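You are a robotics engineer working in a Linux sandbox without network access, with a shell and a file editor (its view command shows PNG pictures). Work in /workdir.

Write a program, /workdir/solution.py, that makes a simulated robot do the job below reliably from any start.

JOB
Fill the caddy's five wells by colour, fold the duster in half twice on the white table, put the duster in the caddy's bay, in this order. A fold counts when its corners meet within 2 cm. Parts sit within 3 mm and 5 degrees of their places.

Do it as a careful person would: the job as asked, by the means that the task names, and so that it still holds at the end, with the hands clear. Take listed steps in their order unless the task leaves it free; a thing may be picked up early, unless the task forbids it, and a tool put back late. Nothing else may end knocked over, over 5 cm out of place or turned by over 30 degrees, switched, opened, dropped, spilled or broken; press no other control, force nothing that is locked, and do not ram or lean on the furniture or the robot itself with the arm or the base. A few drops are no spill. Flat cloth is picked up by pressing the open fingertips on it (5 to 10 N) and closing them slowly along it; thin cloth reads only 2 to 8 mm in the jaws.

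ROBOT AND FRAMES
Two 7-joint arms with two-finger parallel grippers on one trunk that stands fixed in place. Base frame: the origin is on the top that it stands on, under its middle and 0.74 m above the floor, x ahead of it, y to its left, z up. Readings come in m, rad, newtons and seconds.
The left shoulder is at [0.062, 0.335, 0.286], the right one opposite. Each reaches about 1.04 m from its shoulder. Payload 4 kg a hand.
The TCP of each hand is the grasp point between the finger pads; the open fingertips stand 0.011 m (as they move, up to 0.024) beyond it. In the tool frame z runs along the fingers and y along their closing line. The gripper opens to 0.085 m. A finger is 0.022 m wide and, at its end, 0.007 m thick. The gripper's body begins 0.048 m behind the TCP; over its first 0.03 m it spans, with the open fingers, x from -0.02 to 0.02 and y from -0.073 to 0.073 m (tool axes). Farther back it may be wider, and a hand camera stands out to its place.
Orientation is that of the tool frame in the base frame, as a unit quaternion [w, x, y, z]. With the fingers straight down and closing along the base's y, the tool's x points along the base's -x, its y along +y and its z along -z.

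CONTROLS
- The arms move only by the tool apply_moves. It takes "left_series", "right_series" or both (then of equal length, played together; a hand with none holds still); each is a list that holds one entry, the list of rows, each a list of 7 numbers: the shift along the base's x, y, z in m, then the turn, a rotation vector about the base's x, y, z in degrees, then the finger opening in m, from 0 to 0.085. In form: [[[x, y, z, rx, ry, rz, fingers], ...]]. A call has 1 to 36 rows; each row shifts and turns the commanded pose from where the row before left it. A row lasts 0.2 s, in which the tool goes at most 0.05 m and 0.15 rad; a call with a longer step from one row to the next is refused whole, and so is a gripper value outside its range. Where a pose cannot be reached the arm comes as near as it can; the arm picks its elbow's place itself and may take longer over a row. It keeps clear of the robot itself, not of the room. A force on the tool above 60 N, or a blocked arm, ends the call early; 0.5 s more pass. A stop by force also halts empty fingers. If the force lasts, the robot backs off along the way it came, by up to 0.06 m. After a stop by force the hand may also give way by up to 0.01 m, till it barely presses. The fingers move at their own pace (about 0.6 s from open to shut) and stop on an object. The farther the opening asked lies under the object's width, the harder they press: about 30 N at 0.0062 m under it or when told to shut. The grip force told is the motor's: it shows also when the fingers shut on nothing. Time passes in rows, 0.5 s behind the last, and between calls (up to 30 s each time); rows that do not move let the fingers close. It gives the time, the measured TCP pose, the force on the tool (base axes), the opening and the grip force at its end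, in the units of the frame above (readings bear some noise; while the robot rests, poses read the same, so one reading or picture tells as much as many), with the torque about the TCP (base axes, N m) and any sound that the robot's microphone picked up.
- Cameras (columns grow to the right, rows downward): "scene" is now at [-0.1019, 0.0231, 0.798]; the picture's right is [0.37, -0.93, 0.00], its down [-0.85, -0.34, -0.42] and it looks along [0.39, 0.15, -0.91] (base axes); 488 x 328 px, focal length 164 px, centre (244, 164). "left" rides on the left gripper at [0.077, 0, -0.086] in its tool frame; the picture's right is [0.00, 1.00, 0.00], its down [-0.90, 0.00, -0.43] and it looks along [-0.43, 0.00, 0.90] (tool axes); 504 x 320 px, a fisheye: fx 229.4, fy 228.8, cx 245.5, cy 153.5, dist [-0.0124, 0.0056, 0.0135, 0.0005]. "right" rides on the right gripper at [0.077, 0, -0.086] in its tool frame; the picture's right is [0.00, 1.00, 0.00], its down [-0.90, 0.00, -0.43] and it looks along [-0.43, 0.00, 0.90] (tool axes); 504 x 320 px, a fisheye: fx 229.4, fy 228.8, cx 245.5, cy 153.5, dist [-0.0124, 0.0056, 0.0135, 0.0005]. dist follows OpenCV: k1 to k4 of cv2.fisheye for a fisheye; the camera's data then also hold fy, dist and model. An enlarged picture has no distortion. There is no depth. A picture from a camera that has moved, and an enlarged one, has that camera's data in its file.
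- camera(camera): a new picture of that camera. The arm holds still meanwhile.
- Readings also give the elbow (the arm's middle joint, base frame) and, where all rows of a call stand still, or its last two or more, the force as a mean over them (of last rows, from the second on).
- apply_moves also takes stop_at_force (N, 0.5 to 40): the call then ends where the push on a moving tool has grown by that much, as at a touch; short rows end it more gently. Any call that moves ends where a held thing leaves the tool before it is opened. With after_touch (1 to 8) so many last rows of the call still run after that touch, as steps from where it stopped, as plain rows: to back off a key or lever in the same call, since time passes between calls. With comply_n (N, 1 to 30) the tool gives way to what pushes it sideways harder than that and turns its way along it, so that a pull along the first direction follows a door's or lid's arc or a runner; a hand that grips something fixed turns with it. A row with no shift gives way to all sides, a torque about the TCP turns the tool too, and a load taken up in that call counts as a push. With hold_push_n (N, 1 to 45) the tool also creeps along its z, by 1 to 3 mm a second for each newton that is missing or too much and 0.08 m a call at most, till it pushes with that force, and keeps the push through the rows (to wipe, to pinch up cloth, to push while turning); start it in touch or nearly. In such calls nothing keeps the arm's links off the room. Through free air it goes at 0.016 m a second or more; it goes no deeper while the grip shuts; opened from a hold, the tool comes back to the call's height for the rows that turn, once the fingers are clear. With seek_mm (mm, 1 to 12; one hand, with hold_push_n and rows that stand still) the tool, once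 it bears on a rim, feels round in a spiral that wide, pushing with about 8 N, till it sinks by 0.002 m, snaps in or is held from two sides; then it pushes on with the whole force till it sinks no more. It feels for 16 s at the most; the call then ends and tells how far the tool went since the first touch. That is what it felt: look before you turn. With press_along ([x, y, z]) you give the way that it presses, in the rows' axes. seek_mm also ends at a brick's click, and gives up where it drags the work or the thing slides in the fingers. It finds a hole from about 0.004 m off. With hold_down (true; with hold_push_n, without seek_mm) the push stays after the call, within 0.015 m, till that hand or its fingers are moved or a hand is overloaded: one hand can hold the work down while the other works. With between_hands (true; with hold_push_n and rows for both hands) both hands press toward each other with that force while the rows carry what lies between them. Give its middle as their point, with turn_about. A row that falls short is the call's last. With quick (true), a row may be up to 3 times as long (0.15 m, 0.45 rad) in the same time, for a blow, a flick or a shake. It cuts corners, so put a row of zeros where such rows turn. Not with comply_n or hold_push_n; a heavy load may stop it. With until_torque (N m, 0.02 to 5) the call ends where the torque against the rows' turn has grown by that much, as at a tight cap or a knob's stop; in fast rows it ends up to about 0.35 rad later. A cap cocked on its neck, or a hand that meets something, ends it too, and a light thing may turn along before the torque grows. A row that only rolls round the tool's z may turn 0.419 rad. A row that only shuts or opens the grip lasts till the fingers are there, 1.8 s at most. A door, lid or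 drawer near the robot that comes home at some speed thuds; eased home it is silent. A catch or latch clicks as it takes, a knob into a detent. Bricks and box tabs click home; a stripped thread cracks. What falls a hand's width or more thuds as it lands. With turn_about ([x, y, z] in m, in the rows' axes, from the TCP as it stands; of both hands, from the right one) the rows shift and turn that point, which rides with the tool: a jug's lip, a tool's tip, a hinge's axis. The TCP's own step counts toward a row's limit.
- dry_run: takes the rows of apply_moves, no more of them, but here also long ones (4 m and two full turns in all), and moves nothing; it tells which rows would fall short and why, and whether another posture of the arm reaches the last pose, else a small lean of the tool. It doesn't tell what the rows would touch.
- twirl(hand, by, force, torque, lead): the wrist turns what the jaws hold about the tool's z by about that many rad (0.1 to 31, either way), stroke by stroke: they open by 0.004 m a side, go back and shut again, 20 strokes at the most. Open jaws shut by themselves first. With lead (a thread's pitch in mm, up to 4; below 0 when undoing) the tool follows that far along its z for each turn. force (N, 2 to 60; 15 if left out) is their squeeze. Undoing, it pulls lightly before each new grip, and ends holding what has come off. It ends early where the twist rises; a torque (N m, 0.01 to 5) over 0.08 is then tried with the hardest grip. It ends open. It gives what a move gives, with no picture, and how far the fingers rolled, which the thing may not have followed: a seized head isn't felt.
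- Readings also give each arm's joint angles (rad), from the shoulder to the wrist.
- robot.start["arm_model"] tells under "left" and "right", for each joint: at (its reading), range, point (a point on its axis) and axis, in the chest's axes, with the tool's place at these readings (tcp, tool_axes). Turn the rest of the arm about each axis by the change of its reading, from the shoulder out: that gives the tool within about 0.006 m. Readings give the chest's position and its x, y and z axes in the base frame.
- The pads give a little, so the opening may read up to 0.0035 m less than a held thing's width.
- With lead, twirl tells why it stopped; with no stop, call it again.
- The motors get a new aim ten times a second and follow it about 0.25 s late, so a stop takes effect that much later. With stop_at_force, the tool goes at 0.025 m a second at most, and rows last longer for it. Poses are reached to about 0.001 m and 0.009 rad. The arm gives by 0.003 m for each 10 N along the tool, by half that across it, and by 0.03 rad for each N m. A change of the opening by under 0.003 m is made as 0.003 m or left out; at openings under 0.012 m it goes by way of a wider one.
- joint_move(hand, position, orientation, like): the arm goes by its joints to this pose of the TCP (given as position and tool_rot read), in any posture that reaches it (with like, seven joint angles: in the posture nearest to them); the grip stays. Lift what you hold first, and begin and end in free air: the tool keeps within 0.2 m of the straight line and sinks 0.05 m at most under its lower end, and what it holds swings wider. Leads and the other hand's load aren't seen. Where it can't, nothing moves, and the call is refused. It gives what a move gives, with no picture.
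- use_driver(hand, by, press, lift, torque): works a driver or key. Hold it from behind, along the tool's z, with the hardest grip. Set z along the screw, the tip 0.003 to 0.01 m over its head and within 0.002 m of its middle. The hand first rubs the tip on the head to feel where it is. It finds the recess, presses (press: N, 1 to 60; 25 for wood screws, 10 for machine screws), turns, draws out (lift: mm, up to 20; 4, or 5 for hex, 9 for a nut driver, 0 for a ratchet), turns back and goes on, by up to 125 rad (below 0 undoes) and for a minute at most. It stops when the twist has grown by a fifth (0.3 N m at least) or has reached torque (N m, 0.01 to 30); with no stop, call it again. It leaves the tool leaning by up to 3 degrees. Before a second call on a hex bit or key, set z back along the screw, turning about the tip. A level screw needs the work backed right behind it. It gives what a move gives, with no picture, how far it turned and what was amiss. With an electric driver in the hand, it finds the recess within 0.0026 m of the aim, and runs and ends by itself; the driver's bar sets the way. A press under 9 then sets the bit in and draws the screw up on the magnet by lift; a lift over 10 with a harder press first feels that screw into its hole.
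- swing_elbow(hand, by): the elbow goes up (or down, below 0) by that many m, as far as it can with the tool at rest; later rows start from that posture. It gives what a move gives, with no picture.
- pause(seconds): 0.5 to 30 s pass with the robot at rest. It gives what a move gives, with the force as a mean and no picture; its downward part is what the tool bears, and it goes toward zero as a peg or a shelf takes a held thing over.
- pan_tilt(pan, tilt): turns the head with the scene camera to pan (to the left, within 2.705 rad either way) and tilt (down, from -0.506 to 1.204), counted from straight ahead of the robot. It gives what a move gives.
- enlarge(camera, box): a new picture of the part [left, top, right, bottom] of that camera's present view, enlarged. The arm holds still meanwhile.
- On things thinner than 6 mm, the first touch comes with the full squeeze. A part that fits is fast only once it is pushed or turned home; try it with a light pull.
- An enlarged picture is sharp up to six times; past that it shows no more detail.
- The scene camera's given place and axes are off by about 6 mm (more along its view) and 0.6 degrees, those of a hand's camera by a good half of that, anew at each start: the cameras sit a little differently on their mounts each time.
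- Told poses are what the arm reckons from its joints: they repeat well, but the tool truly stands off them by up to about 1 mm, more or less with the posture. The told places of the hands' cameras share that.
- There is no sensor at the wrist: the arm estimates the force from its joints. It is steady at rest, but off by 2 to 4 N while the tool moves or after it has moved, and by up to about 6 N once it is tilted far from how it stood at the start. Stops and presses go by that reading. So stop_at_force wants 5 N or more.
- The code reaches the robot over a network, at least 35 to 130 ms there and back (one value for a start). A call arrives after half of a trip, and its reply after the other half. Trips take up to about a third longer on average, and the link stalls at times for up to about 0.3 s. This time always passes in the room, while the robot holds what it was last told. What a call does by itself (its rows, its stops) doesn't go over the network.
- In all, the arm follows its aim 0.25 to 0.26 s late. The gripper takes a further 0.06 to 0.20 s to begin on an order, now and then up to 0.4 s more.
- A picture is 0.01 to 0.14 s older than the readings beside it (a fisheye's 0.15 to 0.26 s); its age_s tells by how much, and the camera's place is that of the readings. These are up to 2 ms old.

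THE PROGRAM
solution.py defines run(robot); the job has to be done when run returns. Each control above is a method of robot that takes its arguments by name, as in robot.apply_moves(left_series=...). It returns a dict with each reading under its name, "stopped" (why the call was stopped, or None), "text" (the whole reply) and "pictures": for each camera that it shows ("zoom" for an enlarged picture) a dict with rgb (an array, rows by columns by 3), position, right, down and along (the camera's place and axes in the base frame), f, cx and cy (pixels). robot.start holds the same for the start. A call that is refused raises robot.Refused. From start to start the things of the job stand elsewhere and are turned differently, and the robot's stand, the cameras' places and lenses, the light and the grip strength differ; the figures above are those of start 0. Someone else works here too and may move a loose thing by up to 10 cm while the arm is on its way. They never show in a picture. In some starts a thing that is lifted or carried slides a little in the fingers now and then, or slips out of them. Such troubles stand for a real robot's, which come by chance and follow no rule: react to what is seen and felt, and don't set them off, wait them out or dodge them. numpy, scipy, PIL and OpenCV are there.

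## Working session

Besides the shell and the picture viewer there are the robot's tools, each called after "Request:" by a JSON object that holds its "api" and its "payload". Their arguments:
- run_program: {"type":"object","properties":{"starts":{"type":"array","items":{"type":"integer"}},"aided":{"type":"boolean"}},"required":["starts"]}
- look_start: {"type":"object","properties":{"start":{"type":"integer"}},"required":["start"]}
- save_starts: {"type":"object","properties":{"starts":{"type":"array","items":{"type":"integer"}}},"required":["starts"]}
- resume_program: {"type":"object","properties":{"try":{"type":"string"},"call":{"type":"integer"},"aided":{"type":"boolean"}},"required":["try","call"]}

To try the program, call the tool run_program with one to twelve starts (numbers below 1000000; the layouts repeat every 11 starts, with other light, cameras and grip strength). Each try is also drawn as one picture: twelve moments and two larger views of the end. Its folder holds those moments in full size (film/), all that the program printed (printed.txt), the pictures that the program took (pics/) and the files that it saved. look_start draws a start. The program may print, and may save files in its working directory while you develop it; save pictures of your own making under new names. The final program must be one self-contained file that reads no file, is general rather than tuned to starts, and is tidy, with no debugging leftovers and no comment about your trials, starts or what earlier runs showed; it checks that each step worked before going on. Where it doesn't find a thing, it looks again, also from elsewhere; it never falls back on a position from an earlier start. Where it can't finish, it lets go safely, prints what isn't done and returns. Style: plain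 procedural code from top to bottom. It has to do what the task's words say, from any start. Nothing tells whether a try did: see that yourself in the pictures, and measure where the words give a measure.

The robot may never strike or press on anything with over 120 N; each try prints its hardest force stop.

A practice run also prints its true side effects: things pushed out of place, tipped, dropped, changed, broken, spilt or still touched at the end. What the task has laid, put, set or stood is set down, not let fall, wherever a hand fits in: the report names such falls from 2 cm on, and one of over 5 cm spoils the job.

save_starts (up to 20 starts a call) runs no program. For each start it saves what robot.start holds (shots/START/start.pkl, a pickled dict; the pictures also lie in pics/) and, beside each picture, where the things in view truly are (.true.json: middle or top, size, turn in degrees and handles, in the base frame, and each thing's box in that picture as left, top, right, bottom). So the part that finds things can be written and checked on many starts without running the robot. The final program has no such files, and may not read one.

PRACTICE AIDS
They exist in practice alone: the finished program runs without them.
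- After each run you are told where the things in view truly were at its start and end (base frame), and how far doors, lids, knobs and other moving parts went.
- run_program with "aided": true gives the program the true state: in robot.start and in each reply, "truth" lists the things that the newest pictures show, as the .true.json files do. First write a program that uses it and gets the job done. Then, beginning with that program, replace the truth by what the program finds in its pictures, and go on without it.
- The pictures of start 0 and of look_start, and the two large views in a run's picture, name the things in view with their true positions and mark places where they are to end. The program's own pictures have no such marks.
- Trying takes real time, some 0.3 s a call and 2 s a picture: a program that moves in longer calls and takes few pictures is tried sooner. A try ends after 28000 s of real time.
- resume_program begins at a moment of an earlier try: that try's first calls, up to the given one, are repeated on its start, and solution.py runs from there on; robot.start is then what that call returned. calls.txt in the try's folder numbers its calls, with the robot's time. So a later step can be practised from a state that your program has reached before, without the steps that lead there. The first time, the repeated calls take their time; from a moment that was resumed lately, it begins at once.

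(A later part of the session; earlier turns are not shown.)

```bash
cd /workdir; cat src/f_wells.py
```

```text
# ---------------------------------------------------------------- filling the wells

# Leans of the tool at which a part can be stood on the table, and those that only let it be moved.
STANDING_LEANS = (35, 45, 20, 0, -20, -35, -55, -65, -75)
LYING_LEANS = (90, 75, 60, 105, 120, -90, -105, -120)
HOVER = 0.13  # at this height the fingertips pass over every part


def over_well(part, lean, z):
    """The pose over the part's well: the jaws close across the row, the wrist is on its empty end."""
    row = S["wells"]["blue"] - S["wells"]["purple"]
    return wound(S["near"], make_pose(S["wells"][part["colour"]], z, heading(row), lean, opening=0.0))


def lean_for(part):
    """The least lean at which the arm gets down to the part's well with room to spare."""
    for lean in (12, 18, 24, 30, 35, 40):
        poses = [over_well(part, lean, z) for z in (part["grip"], 0.12)]
        if posture(S["near"], poses)[2].min() > 0.06:
            return lean
    raise Stuck(f"the {part['colour']} well is out of reach")


def tilt_toward(axis, yaw):
    return np.degrees(np.arctan2(axis[:2] @ toward(yaw), axis[2]))


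def grip_pose(hand, part, foot, axis, yaw, lean):
    """The pose that grips the part; on a fallen one, the fingertips stay just off the ground."""
    place = foot + axis * part["grip"]
    if not upright(axis):
        tips = 0.0235 * np.cos(np.radians(lean)) + 0.011 * abs(np.sin(np.radians(lean)))
        place = place - 0.01 * axis + at(toward(yaw) * 0.01 * np.sin(np.radians(lean)), tips + 0.003 - part["radius"])
    opening = 2 * part["radius"] + (0.024 if upright(axis) else 0.016)
    return wound(hand, make_pose(place, place[2], yaw, lean, opening=opening))


def grips(hand, part, foot, axis, leans):
    """Poses that grip the part so that it is upright at one of the tool's leans, the clearest first."""
    outward = heading(foot[:2] - S["shoulder"][hand][:2])
    yaws = outward + np.arange(-150, 151, 15) if upright(axis) else heading(axis) + np.array([0, 180])
    things = obstacles(but=part["colour"], duster=False)
    ways = []
    for yaw, (rank, lean) in itertools.product(yaws, enumerate(leans)):
        lean += tilt_toward(axis, yaw)
        if -58 < lean < 41:
            pose = grip_pose(hand, part, foot, axis, yaw, lean)
            path = np.array([changed(pose, (0, 0, dz)) for dz in (0, 0.04, 0.08, 0.11)])
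            if posture(hand, path)[2].min() > 0.03:
                gap = min(gap_to_things(path, things), gap_to_robot(hand, path).min())
                turning = abs(pose[3] - S["aim"][hand][3]) + abs(wrap(yaw - outward)) + 25 * rank
                if gap > 0.002 and gap_to_table(path) > 0.008:
                    ways.append((min(gap, gap_to_things(path, S["heap"]) + 0.01, 0.03) - turning * 2e-5, pose))
    return [pose for _, pose in sorted(ways, key=lambda way: -way[0])]


def holds(hand, part):
    return -0.005 < width(hand) - 2 * part["radius"] < 0.003


def held_at(hand, pose=None):
    """Foot and axis of the part in the jaws, as the hand stands or would stand at pose."""
    pose = measured(hand) if pose is None else pose
    return pose[:3] + axes_of(pose) @ S["held"][0], axes_of(pose) @ S["held"][1]


def look_closely(hand, part):
    """Measures the part anew from where the hand stands; tells how far it is off, or None if it's gone."""
    colour = part["colour"]
    foot, axis = S["loose"][colour]
    middle = foot + axis * middle_of(part)
    pic = look(hand, around(middle, 0.045 if upright(axis) else 0.06, 0, part["height"]))
    if upright(axis):
        score, foot, axis = find_part(pic, part, foot, 0.05)
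    else:
        tilt = np.degrees(np.arccos(axis[2]))
        u, score = climb(lambda u: overlap(pic, part, *placed(part, at(u, middle[2]), u[2], tilt)),
                         [*middle[:2], heading(axis)], [0.003, 0.003, 4])
        foot, axis = placed(part, at(u, middle[2]), u[2], tilt)
    trace("close", colour, score, foot, axis)
    if score > 0.62:
        S["loose"][colour] = foot, axis
        return np.linalg.norm(foot + axis * middle_of(part) - middle)
    score, foot, axis = find_part(look(hand), part, middle, 0.25)
    trace("wide", colour, score, foot, axis)
    if score > 0.35:
        S["loose"][colour] = foot, axis
    else:
        S["ruled out"].append(middle[:2])
        del S["loose"][colour]
    return None


def take(hand, part, poses):
    """Looks at the part from close by and grips it in one of the poses; tells whether the jaws hold it."""
    colour = part["colour"]
    was_upright = upright(S["loose"][colour][1])
    pose = next((pose for pose in poses[:4] if travel(hand, changed(pose, z=HOVER), least=HOVER)), None)
    if pose is None:
        return False
    rest()
    note_parts(look(hand), pose, 0.25, but=colour)
    off = look_closely(hand, part)
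    if off is None or off > 0.025 or upright(S["loose"][colour][1]) != was_upright:
        return False
    foot, axis = S["loose"][colour]
    yaw = pose[3] if was_upright else pose[3] + wrap(2 * (heading(axis) - pose[3])) / 2
    pose = grip_pose(hand, part, foot, axis, yaw, pose[4])
    above = changed(pose, z=HOVER)
    if gap_to_things(np.linspace(above, pose, 5), obstacles(but=colour, duster=False)) < 0:
        return False
    S["aim"][hand] = measured(hand)
    down = move(hand, above, changed(pose, z=part["height"] + 0.03)) and move(hand, pose, pose, stop_at_force=12)
    rest()
    if down and was_upright:
        pic = look(hand, around(foot, 0.03, 0, part["height"]))
        xy, score = climb(lambda u: overlap(pic, part, at(u, foot[2]), UP), foot[:2], [0.002, 0.002])
        trace("between", score, xy - foot[:2])
        down = score > 0.5 and np.linalg.norm(xy - foot[:2]) < 0.005
    if down:
        move(hand, changed(pose, opening=2 * part["radius"] + 0.004), changed(pose, opening=0.0))
        rest()
    trace("grip", down, width(hand), measured(hand)[:3] - pose[:3])
    if not (down and holds(hand, part)):
        grip(hand, pose[6])
        move(hand, changed(S["aim"][hand], z=above[2]))
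        return False
    axes = measured_axes(hand)
    S["held"] = axes.T @ (foot - S["now"][hand + "_position"]) * [1, 0, 1], unit(axes.T @ axis * [1, 0, 1])
    del S["loose"][colour]
    S["ruled out"].clear()
    return True


def lowest_hang(part):
    """How far under the TCP the part's foot may slide before the jaws lose it."""
    return max(top for top, radius, _, _ in part["shape"] if radius > 850 * part["radius"]) / 1000 + 0.005


def lost(hand, part):
    """Tells whether the part has left the jaws, and if so looks where it has come to rest."""
    if holds(hand, part):
        return False
    trace("slipped", part["colour"], measured(hand))
    now = S["aim"][hand]
    move(hand, changed(now, opening=0.06), changed(now, z=max(now[2], 0.16), opening=0.06))
    rest(1.5)
    note_parts(look(hand), now, 0.3)
    return True


def refit_held(hand, part):
    """Measures how the part has slid and turned in the jaws; tells whether it still sits well."""
    foot, axis = held_at(hand)
    now, axes = measured(hand), measured_axes(hand)
    pic = look(hand, np.concatenate([around(p, 0.03, p[2], p[2]) for p in (foot - 0.04 * axis, foot + part["height"] * axis)]))

    def moved(u):
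        turn = Rotation.from_rotvec(axes[:, 1] * np.radians(u[1])).as_matrix()
        return now[:3] + turn @ (foot - axis * u[0] - now[:3]), turn @ axis

    def match(u):
        return overlap(pic, part, *moved(u)) - 0.002 * abs(u[1])

    slides = np.arange(0, 0.045, 0.005)
    u, score = climb(match, max(itertools.product(slides, range(-30, 31, 10)), key=match), [0.002, 3])
    v, straight = climb(lambda v: match([v[0], 0]), [max(slides, key=lambda slide: match([slide, 0]))], [0.002])
    trace("held", u, score, v, straight)
    if abs(u[1]) < 4 or score < straight + 0.08:
        u = [v[0], 0]
    foot, axis = moved(u)
    S["held"] = axes.T @ (foot - now[:3]), axes.T @ axis
    return u[1] == 0 and u[0] < 0.016


def carry(hand, part, goal):
    """Takes the part in the jaws to goal, low and slowly; tells whether it is still there."""
    hang, now = lowest_hang(part), S["aim"][hand]
    move(hand, changed(now, z=max(now[2] + 0.02, hang + 0.012)), step=0.02)
    for _ in range(2):
        if not holds(hand, part) or travel(hand, goal, load=hang, least=hang + 0.012, step=0.025):
            break
        raise_elbow(hand)
    rest()
    if lost(hand, part):
        return False
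    if np.abs(S["aim"][hand] - goal)[:3].max() > 0.02:
        raise Stuck(f"there is no clear way for the {part['name']}")
    return True


def draw_from_wall(part):
    """Rolls a part that lies against a wall of the caddy away from it, between open fingers just over the wall."""
    hand = S["near"]
    foot, axis = S["loose"][part["colour"]]
    middle, inward = foot + axis * middle_of(part), toward(heading(axis) + 90)
    inward = inward * np.sign(inward @ (bay_frame()[0] - middle[:2])) * (1 if ground(middle) else -1)
    for lean, turn in itertools.product((0, 15, -15, 30, -30), (0, 180)):
        pose = grip_pose(hand, part, foot, axis, heading(axis) + turn, lean)
        pose[2] += WELL_TOP - ground(middle) - 0.0015
        path = np.array([changed(pose, z=HOVER), pose, changed(pose, inward * 0.05)])
        if fits(hand, path, S["tall"]) and travel(hand, path[0], least=HOVER):
            if move(hand, changed(pose, (0, 0, 0.02))) and move(hand, pose, stop_at_force=8):
                move(hand, path[2], step=0.004, stop_at_force=15)
            rest(1.0)
            move(hand, changed(S["aim"][hand], z=HOVER))
            return True
    return False


def nudge(part):
    """Pushes a part that can't be gripped toward open table with shut fingers; tells whether there was a way."""
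    foot, axis = S["loose"][part["colour"]]
    middle, things = (foot + axis * middle_of(part))[:2], obstacles(but=part["colour"], duster=False)
    near = np.vstack([things[:, :3], robot_feet(), [[S["edge"], middle[1], 0.05]]])

    def room(way):
        return (np.linalg.norm(middle + 0.09 * way - near[:, :2], axis=1) - near[:, 2]).min()

    for way, hand, lean in itertools.product(sorted(CIRCLE, key=lambda way: -room(way))[:24], HANDS, (0, 20, 35)):
        behind = middle - way * (part["radius"] + 0.016 + abs(axis[:2] @ way) * part["height"] / 2)
        for yaw in heading(way) + np.array([180, 90, -90, 0]):
            pose = wound(hand, make_pose(behind + 0.024 * np.sin(np.radians(lean)) * toward(yaw), 0.03, yaw, lean, opening=0.0))
            path = np.array([changed(pose, z=HOVER), pose, changed(pose, 0.05 * way), changed(pose, 0.1 * way)])
            if fits(hand, path, things, gap=0.002):
                park(other(hand))
                if travel(hand, path[0], least=HOVER):
                    trace("nudge", hand, path[1], way)
                    if move(hand, changed(pose, z=0.06)) and move(hand, pose, stop_at_force=8):
                        move(hand, path[3], step=0.004, stop_at_force=10)
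                    move(hand, changed(S["aim"][hand], z=HOVER))
                    return True
    return False


def release(hand, part):
    grip(hand, 2 * part["radius"] + 0.014)
    move(hand, changed(S["aim"][hand], z=max(S["aim"][hand][2], part["height"] + 0.05)))


def free_spots(near):
    """Places on the open table, the roomiest and nearest first."""
    spots = np.array(list(itertools.product(np.arange(0.16, S["edge"] - 0.1, 0.04), np.arange(-0.24, 0.25, 0.04))))
    things = obstacles()
    room = (np.linalg.norm(spots[:, None] - things[:, :2], axis=2) - things[:, 2]).min(1)
    cost = np.linalg.norm(spots - near[:2], axis=1) - 5 * np.minimum(room, 0.08)
    return [spots[k] for k in np.argsort(cost) if room[k] > 0.035]


def choose_grip(part, foot, axis):
    """The hand and poses that bring the part furthest: to its well, else upright, else to another place."""
    hands = (S["near"], other(S["near"]))
    options = [("well", hands[0], [lean_for(part)])] if upright(axis) else []
    options += [(aim, hand, leans) for aim, leans in (("stand", STANDING_LEANS), ("lay", LYING_LEANS)) for hand in hands]
    for aim, hand, leans in options:
        poses = grips(hand, part, foot, axis, leans)
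        if poses:
            return aim, hand, poses
    return None, None, []


def set_aside(hand, part, stand):
    """Sets the part in the jaws down on the open table, upright or flat, where it is better to take."""
    now = measured(hand)
    tilt = tilt_toward(held_at(hand)[1], now[3])
    lean = now[4] - tilt + (0 if stand else 90 * np.sign(tilt))
    things = obstacles()
    options = itertools.product(free_spots(now), sorted(range(-150, 151, 30), key=abs))
    for spot, turn in sorted(options, key=lambda option: abs(lean * np.sin(np.radians(option[1]))) > 35):
        pose = wound(hand, make_pose(spot, 0, heading(spot - S["shoulder"][hand][:2]) + turn, lean, opening=0.0))
        foot, axis = held_at(hand, pose)
        pose[:3] += at(spot, 0 if stand else part["radius"]) - foot
        foot, axis = held_at(hand, pose)
        path = np.array([changed(pose, (0, 0, dz), opening=0.06) for dz in (0, 0.05, 0.1)])
        next_leans = [lean_for(part)] if stand else STANDING_LEANS
        if fits(hand, path, things) and gap_to_table(path) > 0.008 and grips(S["near"], part, foot, axis, next_leans):
            break
    else:
        raise Stuck(f"there is no room to set the {part['name']} down")
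    if carry(hand, part, changed(pose, z=max(pose[2] + 0.03, lowest_hang(part) + 0.015))):
        refit_held(hand, part)
        pose[4] -= np.clip(tilt_toward(held_at(hand)[1], pose[3]), -25, 25) if stand else 0
        foot, axis = held_at(hand, pose)
        pose[2] += (0 if stand else part["radius"]) - foot[2]
        foot, axis = held_at(hand, pose)
        move(hand, changed(pose, z=max(pose[2] + 0.012, S["aim"][hand][2])), changed(pose, (0, 0, 0.012)), step=0.02)
        move(hand, changed(pose, (0, 0, -0.01)), step=0.003, stop_at_force=6)
        release(hand, part)
        S["loose"][part["colour"]] = foot, axis


def match_in_well(pic, part, well, z=WELL_FLOOR):
    wall = part["radius"] * 1000 + 4.5
    sunk = dict(part, shape=((18, wall, wall, LABEL),) + tuple(row for row in part["shape"] if row[0] > 18))
    return overlap(pic, sunk, at(well, z), UP)


def seated(part):
    """Whether the near hand's camera shows the part standing on its well's floor."""
    well = S["wells"][part["colour"]]
    pic = look(S["near"], around(well, 0.04, 0, part["height"] + 0.02))
    down, perched = (match_in_well(pic, part, well, z) for z in (WELL_FLOOR, WELL_FLOOR + 0.012))
    trace("seated", down, perched)
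    return down > max(perched, 0.55) or down > max(perched + 0.12, 0.45)


def found_in_well(part):
    """Looks from the side whether a part that is missing stands in its well."""
    if not view(S["near"], at(S["wells"][part["colour"]], 0.03), 0.25, 35, (0, 30, -30, 60, -60)):
        return False
    refind_wells(look(S["near"]))
    return seated(part)


def follow_caddy(pic):
    """Measures anew where the filled caddy stands, by the parts in its wells; tells whether they showed."""
    wells = np.array([S["wells"][part["colour"]] for part in PARTS])
    middle = wells.mean(0)

    def moved(u):
        return middle + u[:2] + turned(wells - middle, u[2])

    def match(u):
        return np.mean(sorted(match_in_well(pic, part, well) for part, well in zip(PARTS, moved(u)))[2:])

    starts = [np.zeros(3)]
    if match(starts[0]) > 0.55:
        trace("caddy stays", match(starts[0]))
        return True
    for part, well in zip(PARTS, wells):
        _, _, stats, centres = cv2.connectedComponentsWithStats((colour_map(pic, part["colour"]) > 0.5).astype(np.uint8))
        for index in 1 + np.argsort(-stats[1:, cv2.CC_STAT_AREA])[:2]:
            xy = on_level(pic, centres[index], middle_of(part))[:2]
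            starts += [np.append(xy - middle - turned(well - middle, turn), turn) for turn in range(-30, 31, 5)]
    u, score = climb(match, max(starts, key=match), [0.003, 0.003, 1.5])
    trace("caddy", match(starts[0]), u, score)
    if score > 0.55:
        S["wells"] = {part["colour"]: well for part, well in zip(PARTS, moved(u))}
    return score > 0.55


def follow_well(part):
    """Measures the part's well from over it and moves the others with it; tells whether it was where expected."""
    hand, well = S["near"], S["wells"][part["colour"]]
    xy, score = find_well(look(hand, around(well, 0.035, 0, WELL_TOP)), part, well, 0.012)
    trace("well", score, xy, xy - well)
    if score > 0.25:
        S["wells"] = {colour: place + xy - well for colour, place in S["wells"].items()}
        return True
    move(hand, changed(S["aim"][hand], z=0.22), step=0.025)
    rest()
    refind_wells(look(hand))
    return False


def put_in_well(part):
    """Carries the part in the jaws to its well and sets it in."""
    hand, colour = S["near"], part["colour"]
    lean = measured(hand)[4] - tilt_toward(held_at(hand)[1], measured(hand)[3])
    for _ in range(3):
        if not carry(hand, part, over_well(part, lean, lowest_hang(part) + WELL_TOP + 0.025)):
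            return
        ready = follow_well(part)
        if ready:
            break
    if not (refit_held(hand, part) and ready):
        set_aside(hand, part, True)
        return
    well = S["wells"][colour]
    S["aim"][hand] = measured(hand)
    above = changed(S["aim"][hand], at(well, WELL_TOP + 0.012) - held_at(hand)[0])
    move(hand, above, above, step=0.02)
    if lost(hand, part):
        return
    for _ in range(3):
        off = well - held_at(hand)[0][:2]
        trace("above", off)
        if np.linalg.norm(off) < 0.0004:
            break
        move(hand, changed(S["aim"][hand], (*off * 0.8, -0.002)))
    move(hand, changed(S["aim"][hand], (0, 0, WELL_FLOOR - held_at(hand)[0][2])), step=0.003, stop_at_force=7)
    trace("down", held_at(hand)[0] - at(well, 0), S["now"]["stopped"], S["now"][hand + "_force"])
    for search in ({}, {"seek_mm": 4}):
        if held_at(hand)[0][2] > 0.014 and holds(hand, part):
            play({hand: np.array([S["aim"][hand]] * 3)}, hold_push_n=8, press_along=[0, 0, -1], **search)
            trace("push", search, held_at(hand)[0] - at(well, 0), S["now"]["text"][-200:])
    if held_at(hand)[0][2] > 0.017 and holds(hand, part):
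        set_aside(hand, part, True)
        return
    well = held_at(hand)[0][:2]
    release(hand, part)
    rest()
    S["wells"][colour] = well
    if seated(part):
        S["filled"].add(colour)
    else:
        S["loose"][colour] = placed(part, at(well, 0.04), 0, 30)


def fill_wells():
    for part in PARTS:
        colour = part["colour"]
        for attempt in range(14):
            if attempt and colour not in S["loose"] and found_in_well(part):
                S["filled"].add(colour)
                break
            if colour not in S["loose"]:
                survey([part])
            if colour not in S["loose"]:
                S["ruled out"].clear()
                continue
            if not upright(S["loose"][colour][1]) and not study_fallen(part):
                del S["loose"][colour]
                continue
            aim, hand, poses = choose_grip(part, *S["loose"][colour])
            trace("plan", colour, aim, hand)
            if aim is None:
                if not (draw_from_wall(part) or nudge(part)):
                    raise Stuck(f"the {part['name']} can't be gripped where it is")
                continue
            park(other(hand))
            if take(hand, part, poses):
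                if aim == "well":
                    put_in_well(part)
                else:
                    set_aside(hand, part, aim == "stand")
            if colour in S["filled"]:
                survey([])
                break
        else:
            raise Stuck(f"the {part['name']} did not get into its well")
```

```bash
cd /workdir; cat src/b_arm.py
```

```text
# ---------------------------------------------------------------- arms
# A pose is [x, y, z, yaw, lean, side, opening]: the camera's side of the tool faces the heading
# yaw, the wrist leans that way by lean and sideways by side (degrees). Yaw is not wrapped, so that
# it also tells how the wrist is wound.

UPPER_ARM, FOREARM, WRIST_TO_TCP = 0.421, 0.314, 0.3095
CELL = 0.01
MAP_X, MAP_Y = np.arange(-0.3, 0.85, CELL), np.arange(-0.95, 0.96, CELL)
MAP = np.dstack(np.meshgrid(MAP_X, MAP_Y, indexing="ij"))
POST = [([0.01, 0, 0], [0.01, 0, 0.09], 0.05), ([0, 0, 0.1], [-0.08, 0, 0.7], 0.035)]


def make_pose(xy, z, yaw, lean=0.0, side=0.0, opening=OPEN):
    return np.array([xy[0], xy[1], z, yaw, lean, side, opening], float)


def changed(pose, shift=(0, 0, 0), z=None, opening=None):
    new = pose.copy()
    new[:len(shift)] += shift
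    if z is not None:
        new[2] = z
    if opening is not None:
        new[6] = opening
    return new


def axes_of(pose):
    return Rotation.from_euler("ZYX", pose[..., 3:6], degrees=True).as_matrix() * [1.0, -1.0, -1.0]


def tipping(way, angle):
    """The turn that tips an upright tool so that its wrist leads along way."""
    return Rotation.from_rotvec(np.cross(UP, at(way, 0)) * np.radians(angle)).as_matrix()


def oriented(pose, axes):
    """The pose with the tool's axes replaced, its yaw wound as before."""
    yaw, lean, side = Rotation.from_matrix(axes * [1, -1, -1]).as_euler("ZYX", degrees=True)
    return make_pose(pose, pose[2], pose[3] + wrap(yaw - pose[3]), lean, side, pose[6])


def wrist_of(pose):
    return pose[..., :3] - WRIST_TO_TCP * axes_of(pose)[..., 2]


def bearing(hand, pose):
    """Heading of the wrist as seen from the shoulder."""
    return heading(wrist_of(pose) - S["shoulder"][hand])


def wound(hand, pose):
    """The same pose with the yaw at which the wrist is wound least."""
    new = pose.copy()
    new[3] = bearing(hand, pose) + wrap(pose[3] - bearing(hand, pose))
    return new


def measured_axes(hand):
    w, x, y, z = S["now"][hand + "_tool_rot"]
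    return Rotation.from_quat([x, y, z, w]).as_matrix()


def measured(hand):
    """The pose that the readings give, with the opening last asked."""
    pose = oriented(S["aim"][hand], measured_axes(hand))
    pose[:3] = S["now"][hand + "_position"]
    return pose


def resync(hand):
    """Takes the aim from the readings and the winding from the last joint."""
    pose = measured(hand)
    roll = np.degrees(S["now"][hand + "_joint angles"][6]) * (-1 if hand == "left" else 1)
    expected = bearing(hand, pose) + roll
    pose[3] = expected + wrap(pose[3] - expected)
    S["aim"][hand] = pose


def posture(hand, poses):
    """Elbow, wrist and the room left to the joint limits (below 0: out of reach), elbow up."""
    poses = np.atleast_2d(poses)
    shoulder, axes, wrist = S["shoulder"][hand], axes_of(poses), wrist_of(poses)
    span = wrist - shoulder
    length, flat = np.linalg.norm(span, axis=1), np.hypot(span[:, 0], span[:, 1])
    cosine = (UPPER_ARM ** 2 + length ** 2 - FOREARM ** 2) / (2 * UPPER_ARM * length)
    rise = np.arctan2(span[:, 2], flat) + np.arccos(np.clip(cosine, -1, 1))
    out = span * [1, 1, 0] / flat[:, None]
    elbow = shoulder + UPPER_ARM * (out * np.cos(rise)[:, None] + UP * np.sin(rise)[:, None])
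    forearm = (wrist - elbow) / FOREARM
    bent = np.arccos(np.clip(np.sum(forearm * axes[:, :, 2], axis=1), -1, 1))
    hinge = np.cross(forearm, axes[:, :, 2])
    outward = np.cross(axes[:, :, 2], hinge)
    roll = np.degrees(np.arctan2(np.sum(outward * axes[:, :, 1], axis=1), np.sum(outward * axes[:, :, 0], axis=1)))
    nominal = poses[:, 3] - heading(span.T)
    roll = np.radians(nominal + wrap(roll - nominal))
    room = np.min([(length - 0.255) * 5, (0.715 - length) * 5, (flat - 0.12) * 5, 1.97 - bent, bent - 0.2,
                   2.85 - np.abs(roll)], axis=0)
    return elbow, wrist, room


def tool_balls(opening):
    """Balls (x, y, z, radius in the tool frame) that cover the fingers, the gripper and its camera."""
    finger, knuckle = opening / 2 + 0.004, 0.035 + opening * 0.25
    balls = [(0, s * finger, z, 0.011) for s in (-1, 1) for z in (0.012, -0.005)]
    balls += [(0, s * (finger + 0.008), -0.028, 0.015) for s in (-1, 1)]
    balls += [(0, s * knuckle, z, 0.02) for s in (-1, 0, 1) for z in (-0.068, -0.09)]
    balls += [(0.08, s * 0.012, -0.098, 0.024) for s in (-1, 1)] + [(0.05, 0, -0.13, 0.03)]
    balls += [(0, 0, z, 0.045) for z in (-0.12, -0.17, -0.22, -0.27, -0.31)]
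    return np.array(balls)


def to_segment(points, a, b):
    a, b = np.asarray(a, float), np.asarray(b, float)
    along = np.sum((points - a) * (b - a), axis=-1) / (np.sum((b - a) ** 2, axis=-1) + 1e-12)
    return np.linalg.norm(points - a - np.clip(along, 0, 1)[..., None] * (b - a), axis=-1)


def balls_at(poses, load=0.0):
    """The tool's balls at poses; load is how far something in the jaws hangs below the TCP."""
    poses = np.atleast_2d(poses)
    balls = tool_balls(poses[:, 6].max())
    centres = poses[:, None, :3] + np.einsum("nij,kj->nki", axes_of(poses), balls[:, :3])
    radii = balls[:, 3]
    if load:
        centres = np.concatenate([centres, poses[:, None, :3] - UP * (load - 0.02)], axis=1)
        radii = np.append(radii, 0.02)
    return centres, radii


def gap_to_robot(hand, poses, load=0.0):
    """For each pose, the arm's gap to the post, the arms' feet and its own upper arm."""
    centres, radii = balls_at(poses, load)
    elbow, wrist, _ = posture(hand, poses)
    shoulder = S["shoulder"][hand]
    parts = POST + [(s * [1, 1, 0], s, 0.052) for s in S["shoulder"].values()]
    gaps = [(to_segment(centres, a, b) - r - radii).min(1) for a, b, r in parts]
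    gaps.append((to_segment(centres, shoulder, elbow[:, None]) - 0.05 - radii).min(1))
    links = np.concatenate([np.linspace(elbow, wrist, 6), np.linspace(elbow, shoulder, 6)])
    gaps += [to_segment(links, a, b).min(0) - r - 0.05 for a, b, r in POST]
    return np.min(gaps, axis=0)


def gap_between(poses):
    """The gap between the two arms, for each of the poses of both."""
    arms = []
    for hand in HANDS:
        centres, radii = balls_at(poses[hand])
        elbow, wrist, _ = posture(hand, poses[hand])
        links = np.concatenate([np.linspace(elbow, wrist, 6), np.linspace(elbow, S["shoulder"][hand], 7)])
        arms.append((np.concatenate([centres, links.transpose(1, 0, 2)], axis=1), np.append(radii, [0.05] * 13)))
    (a, a_radii), (b, b_radii) = arms
    return (np.linalg.norm(a[:, :, None] - b[:, None], axis=3) - a_radii[:, None] - b_radii).min((1, 2))


def beside_things(poses, things, load):
    """The tool's balls, the things (x, y, radius, height) near them and the level gaps between them."""
    centres, radii = balls_at(poses, load)
    flat = centres[..., :2].reshape(-1, 2)
    things = np.vstack([things, [9, 9, 0, 0]])
    near = np.all((things[:, :2] > flat.min(0) - 0.12) & (things[:, :2] < flat.max(0) + 0.12), axis=1)
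    things = things[near | (things[:, 0] == 9)]
    beside = np.hypot(centres[:, :, None, 0] - things[:, 0], centres[:, :, None, 1] - things[:, 1]) - things[:, 2]
    return centres, radii, things, np.maximum(beside, 0)


def gap_to_things(poses, things, load=0.0):
    """Least gap between the tool at poses and things."""
    centres, radii, things, beside = beside_things(poses, things, load)
    return (np.hypot(beside, np.maximum(centres[:, :, None, 2] - things[:, 3], 0)) - radii[:, None]).min()


def gap_to_table(poses):
    """Least height over the table of the gripper's body, its camera and the wrist."""
    centres, radii = balls_at(poses)
    return (centres[:, 6:, 2] - radii[6:]).min()


def lowest_clear(poses, things, load, margins):
    """For each pose, the lowest z at which the tool passes over the things with the margin."""
    centres, radii, things, beside = beside_things(poses, things, load)
    over = (radii[None, :, None] + margins[:, None, None]) ** 2 - beside ** 2
    needed = np.where(over > 0, things[:, 3] + np.sqrt(np.maximum(over, 0)), -1).max(2)
    return (needed - centres[..., 2]).max(1) + poses[:, 2]


def fits(hand, poses, things, room=0.02, gap=0.01):
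    """Whether the arm reaches all the poses without touching anything."""
    return (posture(hand, poses)[2].min() > room and gap_to_robot(hand, poses).min() > gap
            and gap_to_things(poses, things) > gap)


def line(start, end, step=0.04, turn=7.5):
    """Poses a row apart from start (left out) to end; the opening is set at once."""
    angle = np.degrees(Rotation.from_matrix(axes_of(start).T @ axes_of(end)).magnitude())
    angle = max(angle, np.abs(end - start)[3:6].max())
    count = max(1, int(np.ceil(max(np.linalg.norm((end - start)[:3]) / step, angle / turn) - 1e-6)))
    poses = np.linspace(start, end, count + 1)[1:]
    poses[:, 6] = end[6]
    return poses


def through(start, stops, step=0.04):
    stops = [start] + list(stops)
    return np.concatenate([line(a, b, step) for a, b in zip(stops, stops[1:])])


def together(start, stops, step=0.02):
    """Poses a row apart for the hands in stops, which reach each stop at the same time."""
    paths = {hand: [] for hand in stops[0]}
    for stop in stops:
        count = max(len(line(start[hand], stop[hand], step)) for hand in paths)
        for hand in paths:
            paths[hand].append(np.linspace(changed(start[hand], opening=stop[hand][6]), stop[hand], count + 1)[1:])
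        start = stop
    return {hand: np.concatenate(parts) for hand, parts in paths.items()}


def paced(poses, step, turn=0.135):
    """The way through poses (the first one left out), cut into rows of equal effort."""
    axes = axes_of(poses)
    turns = Rotation.from_matrix(axes[1:] @ axes[:-1].transpose(0, 2, 1)).magnitude()
    effort = np.maximum(np.linalg.norm(np.diff(poses[:, :3], axis=0), axis=1) / step, turns / turn)
    effort = np.concatenate([[0], np.cumsum(effort + 1e-9)])
    marks = np.linspace(0, effort[-1], int(np.ceil(effort[-1])) + 1)[1:]
    rows = np.array([np.interp(marks, effort, column) for column in poses.T]).T
    rows[:, 6] = poses[-1, 6]
    return rows


def rows_of(start, poses):
    chain = np.vstack([start, poses])
    axes = axes_of(chain)
    turns = Rotation.from_matrix(axes[1:] @ axes[:-1].transpose(0, 2, 1)).as_rotvec(degrees=True)
    return np.hstack([np.diff(chain[:, :3], axis=0), turns, np.clip(chain[1:, 6:], 0, OPEN)]).tolist()


def series_of(paths, rows):
    return {hand + "_series": [rows_of(S["aim"][hand], poses[rows])] for hand, poses in paths.items()}


def padded(paths):
    """The paths made equally long by waiting at their ends, and that length."""
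    count = max(len(poses) for poses in paths.values())
    return {hand: np.vstack([poses] + [poses[-1]] * (count - len(poses))) for hand, poses in paths.items()}, count


def in_reach(paths):
    """Asks the robot whether the hands can follow the paths from where they stand."""
    paths, count = padded(paths)
    try:
        reply = S["robot"].dry_run(**series_of(paths, np.round(np.linspace(0, count - 1, min(count, 36))).astype(int)))
    except S["robot"].Refused:
        return False
    return "fall short" not in reply["text"]


def play(paths, **options):
    """Plays the poses of one or both hands; tells whether they got to the end."""
    paths, count = padded(paths)
    for part in np.array_split(np.arange(count), -(-count // 36)):
        S["now"] = S["robot"].apply_moves(**series_of(paths, part), **options)
        arrived = not S["now"]["stopped"]
        for hand, poses in paths.items():
            S["aim"][hand] = poses[part[-1]].copy()
            off = np.abs(measured(hand) - S["aim"][hand])
            missed = off[:3].max() > 0.008 or off[3:6].max() > 3
            if S["now"]["stopped"] or missed or "hold_push_n" in options:
                S["aim"][hand] = measured(hand)
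            arrived = arrived and not missed
        if not arrived:
            return False
    return True


def move(hand, *stops, step=0.04, **options):
    return play({hand: through(S["aim"][hand], stops, step)}, **options)


def move_together(*stops, step=0.02, **options):
    return play(together(S["aim"], stops, step), **options)


def grip(hand, opening):
    return move(hand, changed(S["aim"][hand], opening=opening))


def width(hand):
    return S["now"][hand + "_width"]


def rest(seconds=0.5):
    S["now"] = S["robot"].pause(seconds=seconds)


def route(hand, start, goal, shape, things, load, least):
    """A clear way round the shoulder, as low as may be, or None; shape bends it and twists the tool."""
    shoulder = S["shoulder"][hand][:2]
    a, b = start[:2] - shoulder, goal[:2] - shoulder
    t = np.linspace(0, 1, 31)
    bump = np.sin(np.pi * t)
    radius = np.linalg.norm(a) * (1 - t) + np.linalg.norm(b) * t + bump * (shape[0] * (1 - t) + shape[1] * t)
    poses = np.linspace(start, goal, len(t))
    poses[:, :2] = shoulder + radius[:, None] * toward(heading(a) * (1 - t) + heading(b) * t).T
    poses[:, 3] += bump * shape[2]
    poses[:, 6] = max(start[6], goal[6], width(hand))
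    ease = np.minimum(1, 5 * bump)
    z = np.maximum(lowest_clear(poses, things, load, 0.003 + 0.019 * ease), least)
    z[[0, -1]] = np.maximum(z[[0, -1]], [start[2], goal[2]])
    run = np.concatenate([[0], np.cumsum(np.linalg.norm(np.diff(poses[:, :2], axis=0), axis=1))])
    for _ in range(12):
        poses[:, 2] = (ndimage.maximum_filter1d(z, 3) - np.abs(run[:, None] - run) * (1.0 if load else 0.4)).max(1)
        if poses[:, 2].max() > 0.5:
            return None
        tight = (posture(hand, poses)[2] < 0.03 * ease - 0.03) | (gap_to_robot(hand, poses, load) < 0.022 * ease - 0.01)
        if not tight[1:-1].any():
            apart = gap_between({hand: poses, other(hand): S["aim"][other(hand)]}) > 0.025 * ease - 0.01
            return np.vstack([start, poses, goal]) if apart[1:-1].all() else None
        z = np.where(tight, poses[:, 2] + 0.025, z)
    return None


def travel(hand, goal, load=0.0, least=0.1, step=0.042, things=None):
    """Takes the hand to goal by a clear way; a load is kept low over open table. Tells if it got there."""
    start = S["aim"][hand]
    things = obstacles() if things is None else things
    far = np.linalg.norm(goal[:2] - start[:2]) > 0.1
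    bends = (0.0, -0.14, -0.07, 0.07, 0.14) if load and far else (0.0,)
    ways = []
    for shapes in (itertools.product(bends, bends, (0, -50, 50) if load and far else (0,)),
                   ((b, b, twist) for b in (0.0, -0.08, 0.08, 0.16) for twist in (0, -45, 45))):
        for shape in shapes:
            poses = route(hand, start, goal, shape, things, load, least)
            if poses is not None:
                poses = paced(poses, step, 0.1 if load else 0.135)
                ways.append((len(poses) + (drop_risk(poses, load) if load else 0), poses))
        if ways and (load or min(way[1][:, 2].max() for way in ways) < max(start[2], goal[2]) + 0.08):
            break
    for _, poses in sorted(ways, key=lambda way: way[0])[:5]:
        if in_reach({hand: poses}):
            return play({hand: poses})
    return False


def travel_together(goals, least, things):
    """Takes the hands to their goals, at the same time where their ways allow it. Tells if they got there."""
    ways = {hand: route(hand, S["aim"][hand], goal, (0, 0, 0), things, 0.0, least) for hand, goal in goals.items()}
    if len(ways) == 2 and all(poses is not None for poses in ways.values()):
        paths = padded({hand: paced(poses, 0.042) for hand, poses in ways.items()})[0]
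        if gap_between(paths).min() > 0.008 and in_reach(paths):
            return play(paths)
    left_over = [hand for hand, goal in goals.items() if not travel(hand, goal, least=least, things=things)]
    return all(travel(hand, goals[hand], least=least, things=things) for hand in left_over)


def parked(hand):
    s = 1 if hand == "left" else -1
    return make_pose(S["shoulder"][hand][:2] + 0.3 * toward(60 * s), 0.38, 75 * s, -10, opening=S["aim"][hand][6])


def unwind(hand):
    """Parks the arm by its joints, elbow up and wrist unwound; tells whether that could be done."""
    goal, s = parked(hand), -1 if hand == "left" else 1
    x, y, z, w = Rotation.from_matrix(axes_of(goal)).as_quat()
    first = s * np.radians(bearing(hand, goal))
    try:
        S["now"] = S["robot"].joint_move(hand=hand, position=goal[:3].tolist(), orientation=[w, x, y, z],
                                         like=[first, 0.2, 0, 1.5, 0, 1.4, s * np.radians(goal[3]) - first])
    except S["robot"].Refused:
        return False
    resync(hand)
    return True


def raise_elbow(hand):
    """Swings the elbow up again where it has wandered off to the side."""
    if np.linalg.norm(posture(hand, S["aim"][hand])[0][0] - S["now"][hand + "_elbow"]) > 0.06:
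        trace("elbow", hand, posture(hand, S["aim"][hand])[0][0], S["now"][hand + "_elbow"])
        try:
            S["now"] = S["robot"].swing_elbow(hand=hand, by=0.3)
        except S["robot"].Refused:
            pass


def park(*hands):
    """Takes the hands up and aside, out of the head camera's view of the table's middle."""
    def away():
        return [hand for hand in hands if np.abs(S["aim"][hand] - parked(hand))[:3].max() > 0.01]

    for hand in away():
        raise_elbow(hand)
    travel_together({hand: parked(hand) for hand in away()}, 0.14, obstacles())
    for hand in away():
        now = S["aim"][hand]
        trace("hard to park", hand, now)
        move(hand, changed(now, z=max(now[2], 0.4)), changed(now, (min(0, 0.38 - now[0]), 0), z=0.41))
        if not travel(hand, parked(hand)) and not unwind(hand):
            raise Stuck(f"the {hand} arm can't get out of the way")
    for hand in hands:
        joints = S["now"][hand + "_joint angles"]
        if not -0.35 < joints[1] < 0.1 or abs(joints[4]) > 1:
            trace("unwind", hand, joints, unwind(hand), S["now"][hand + "_joint angles"])
```

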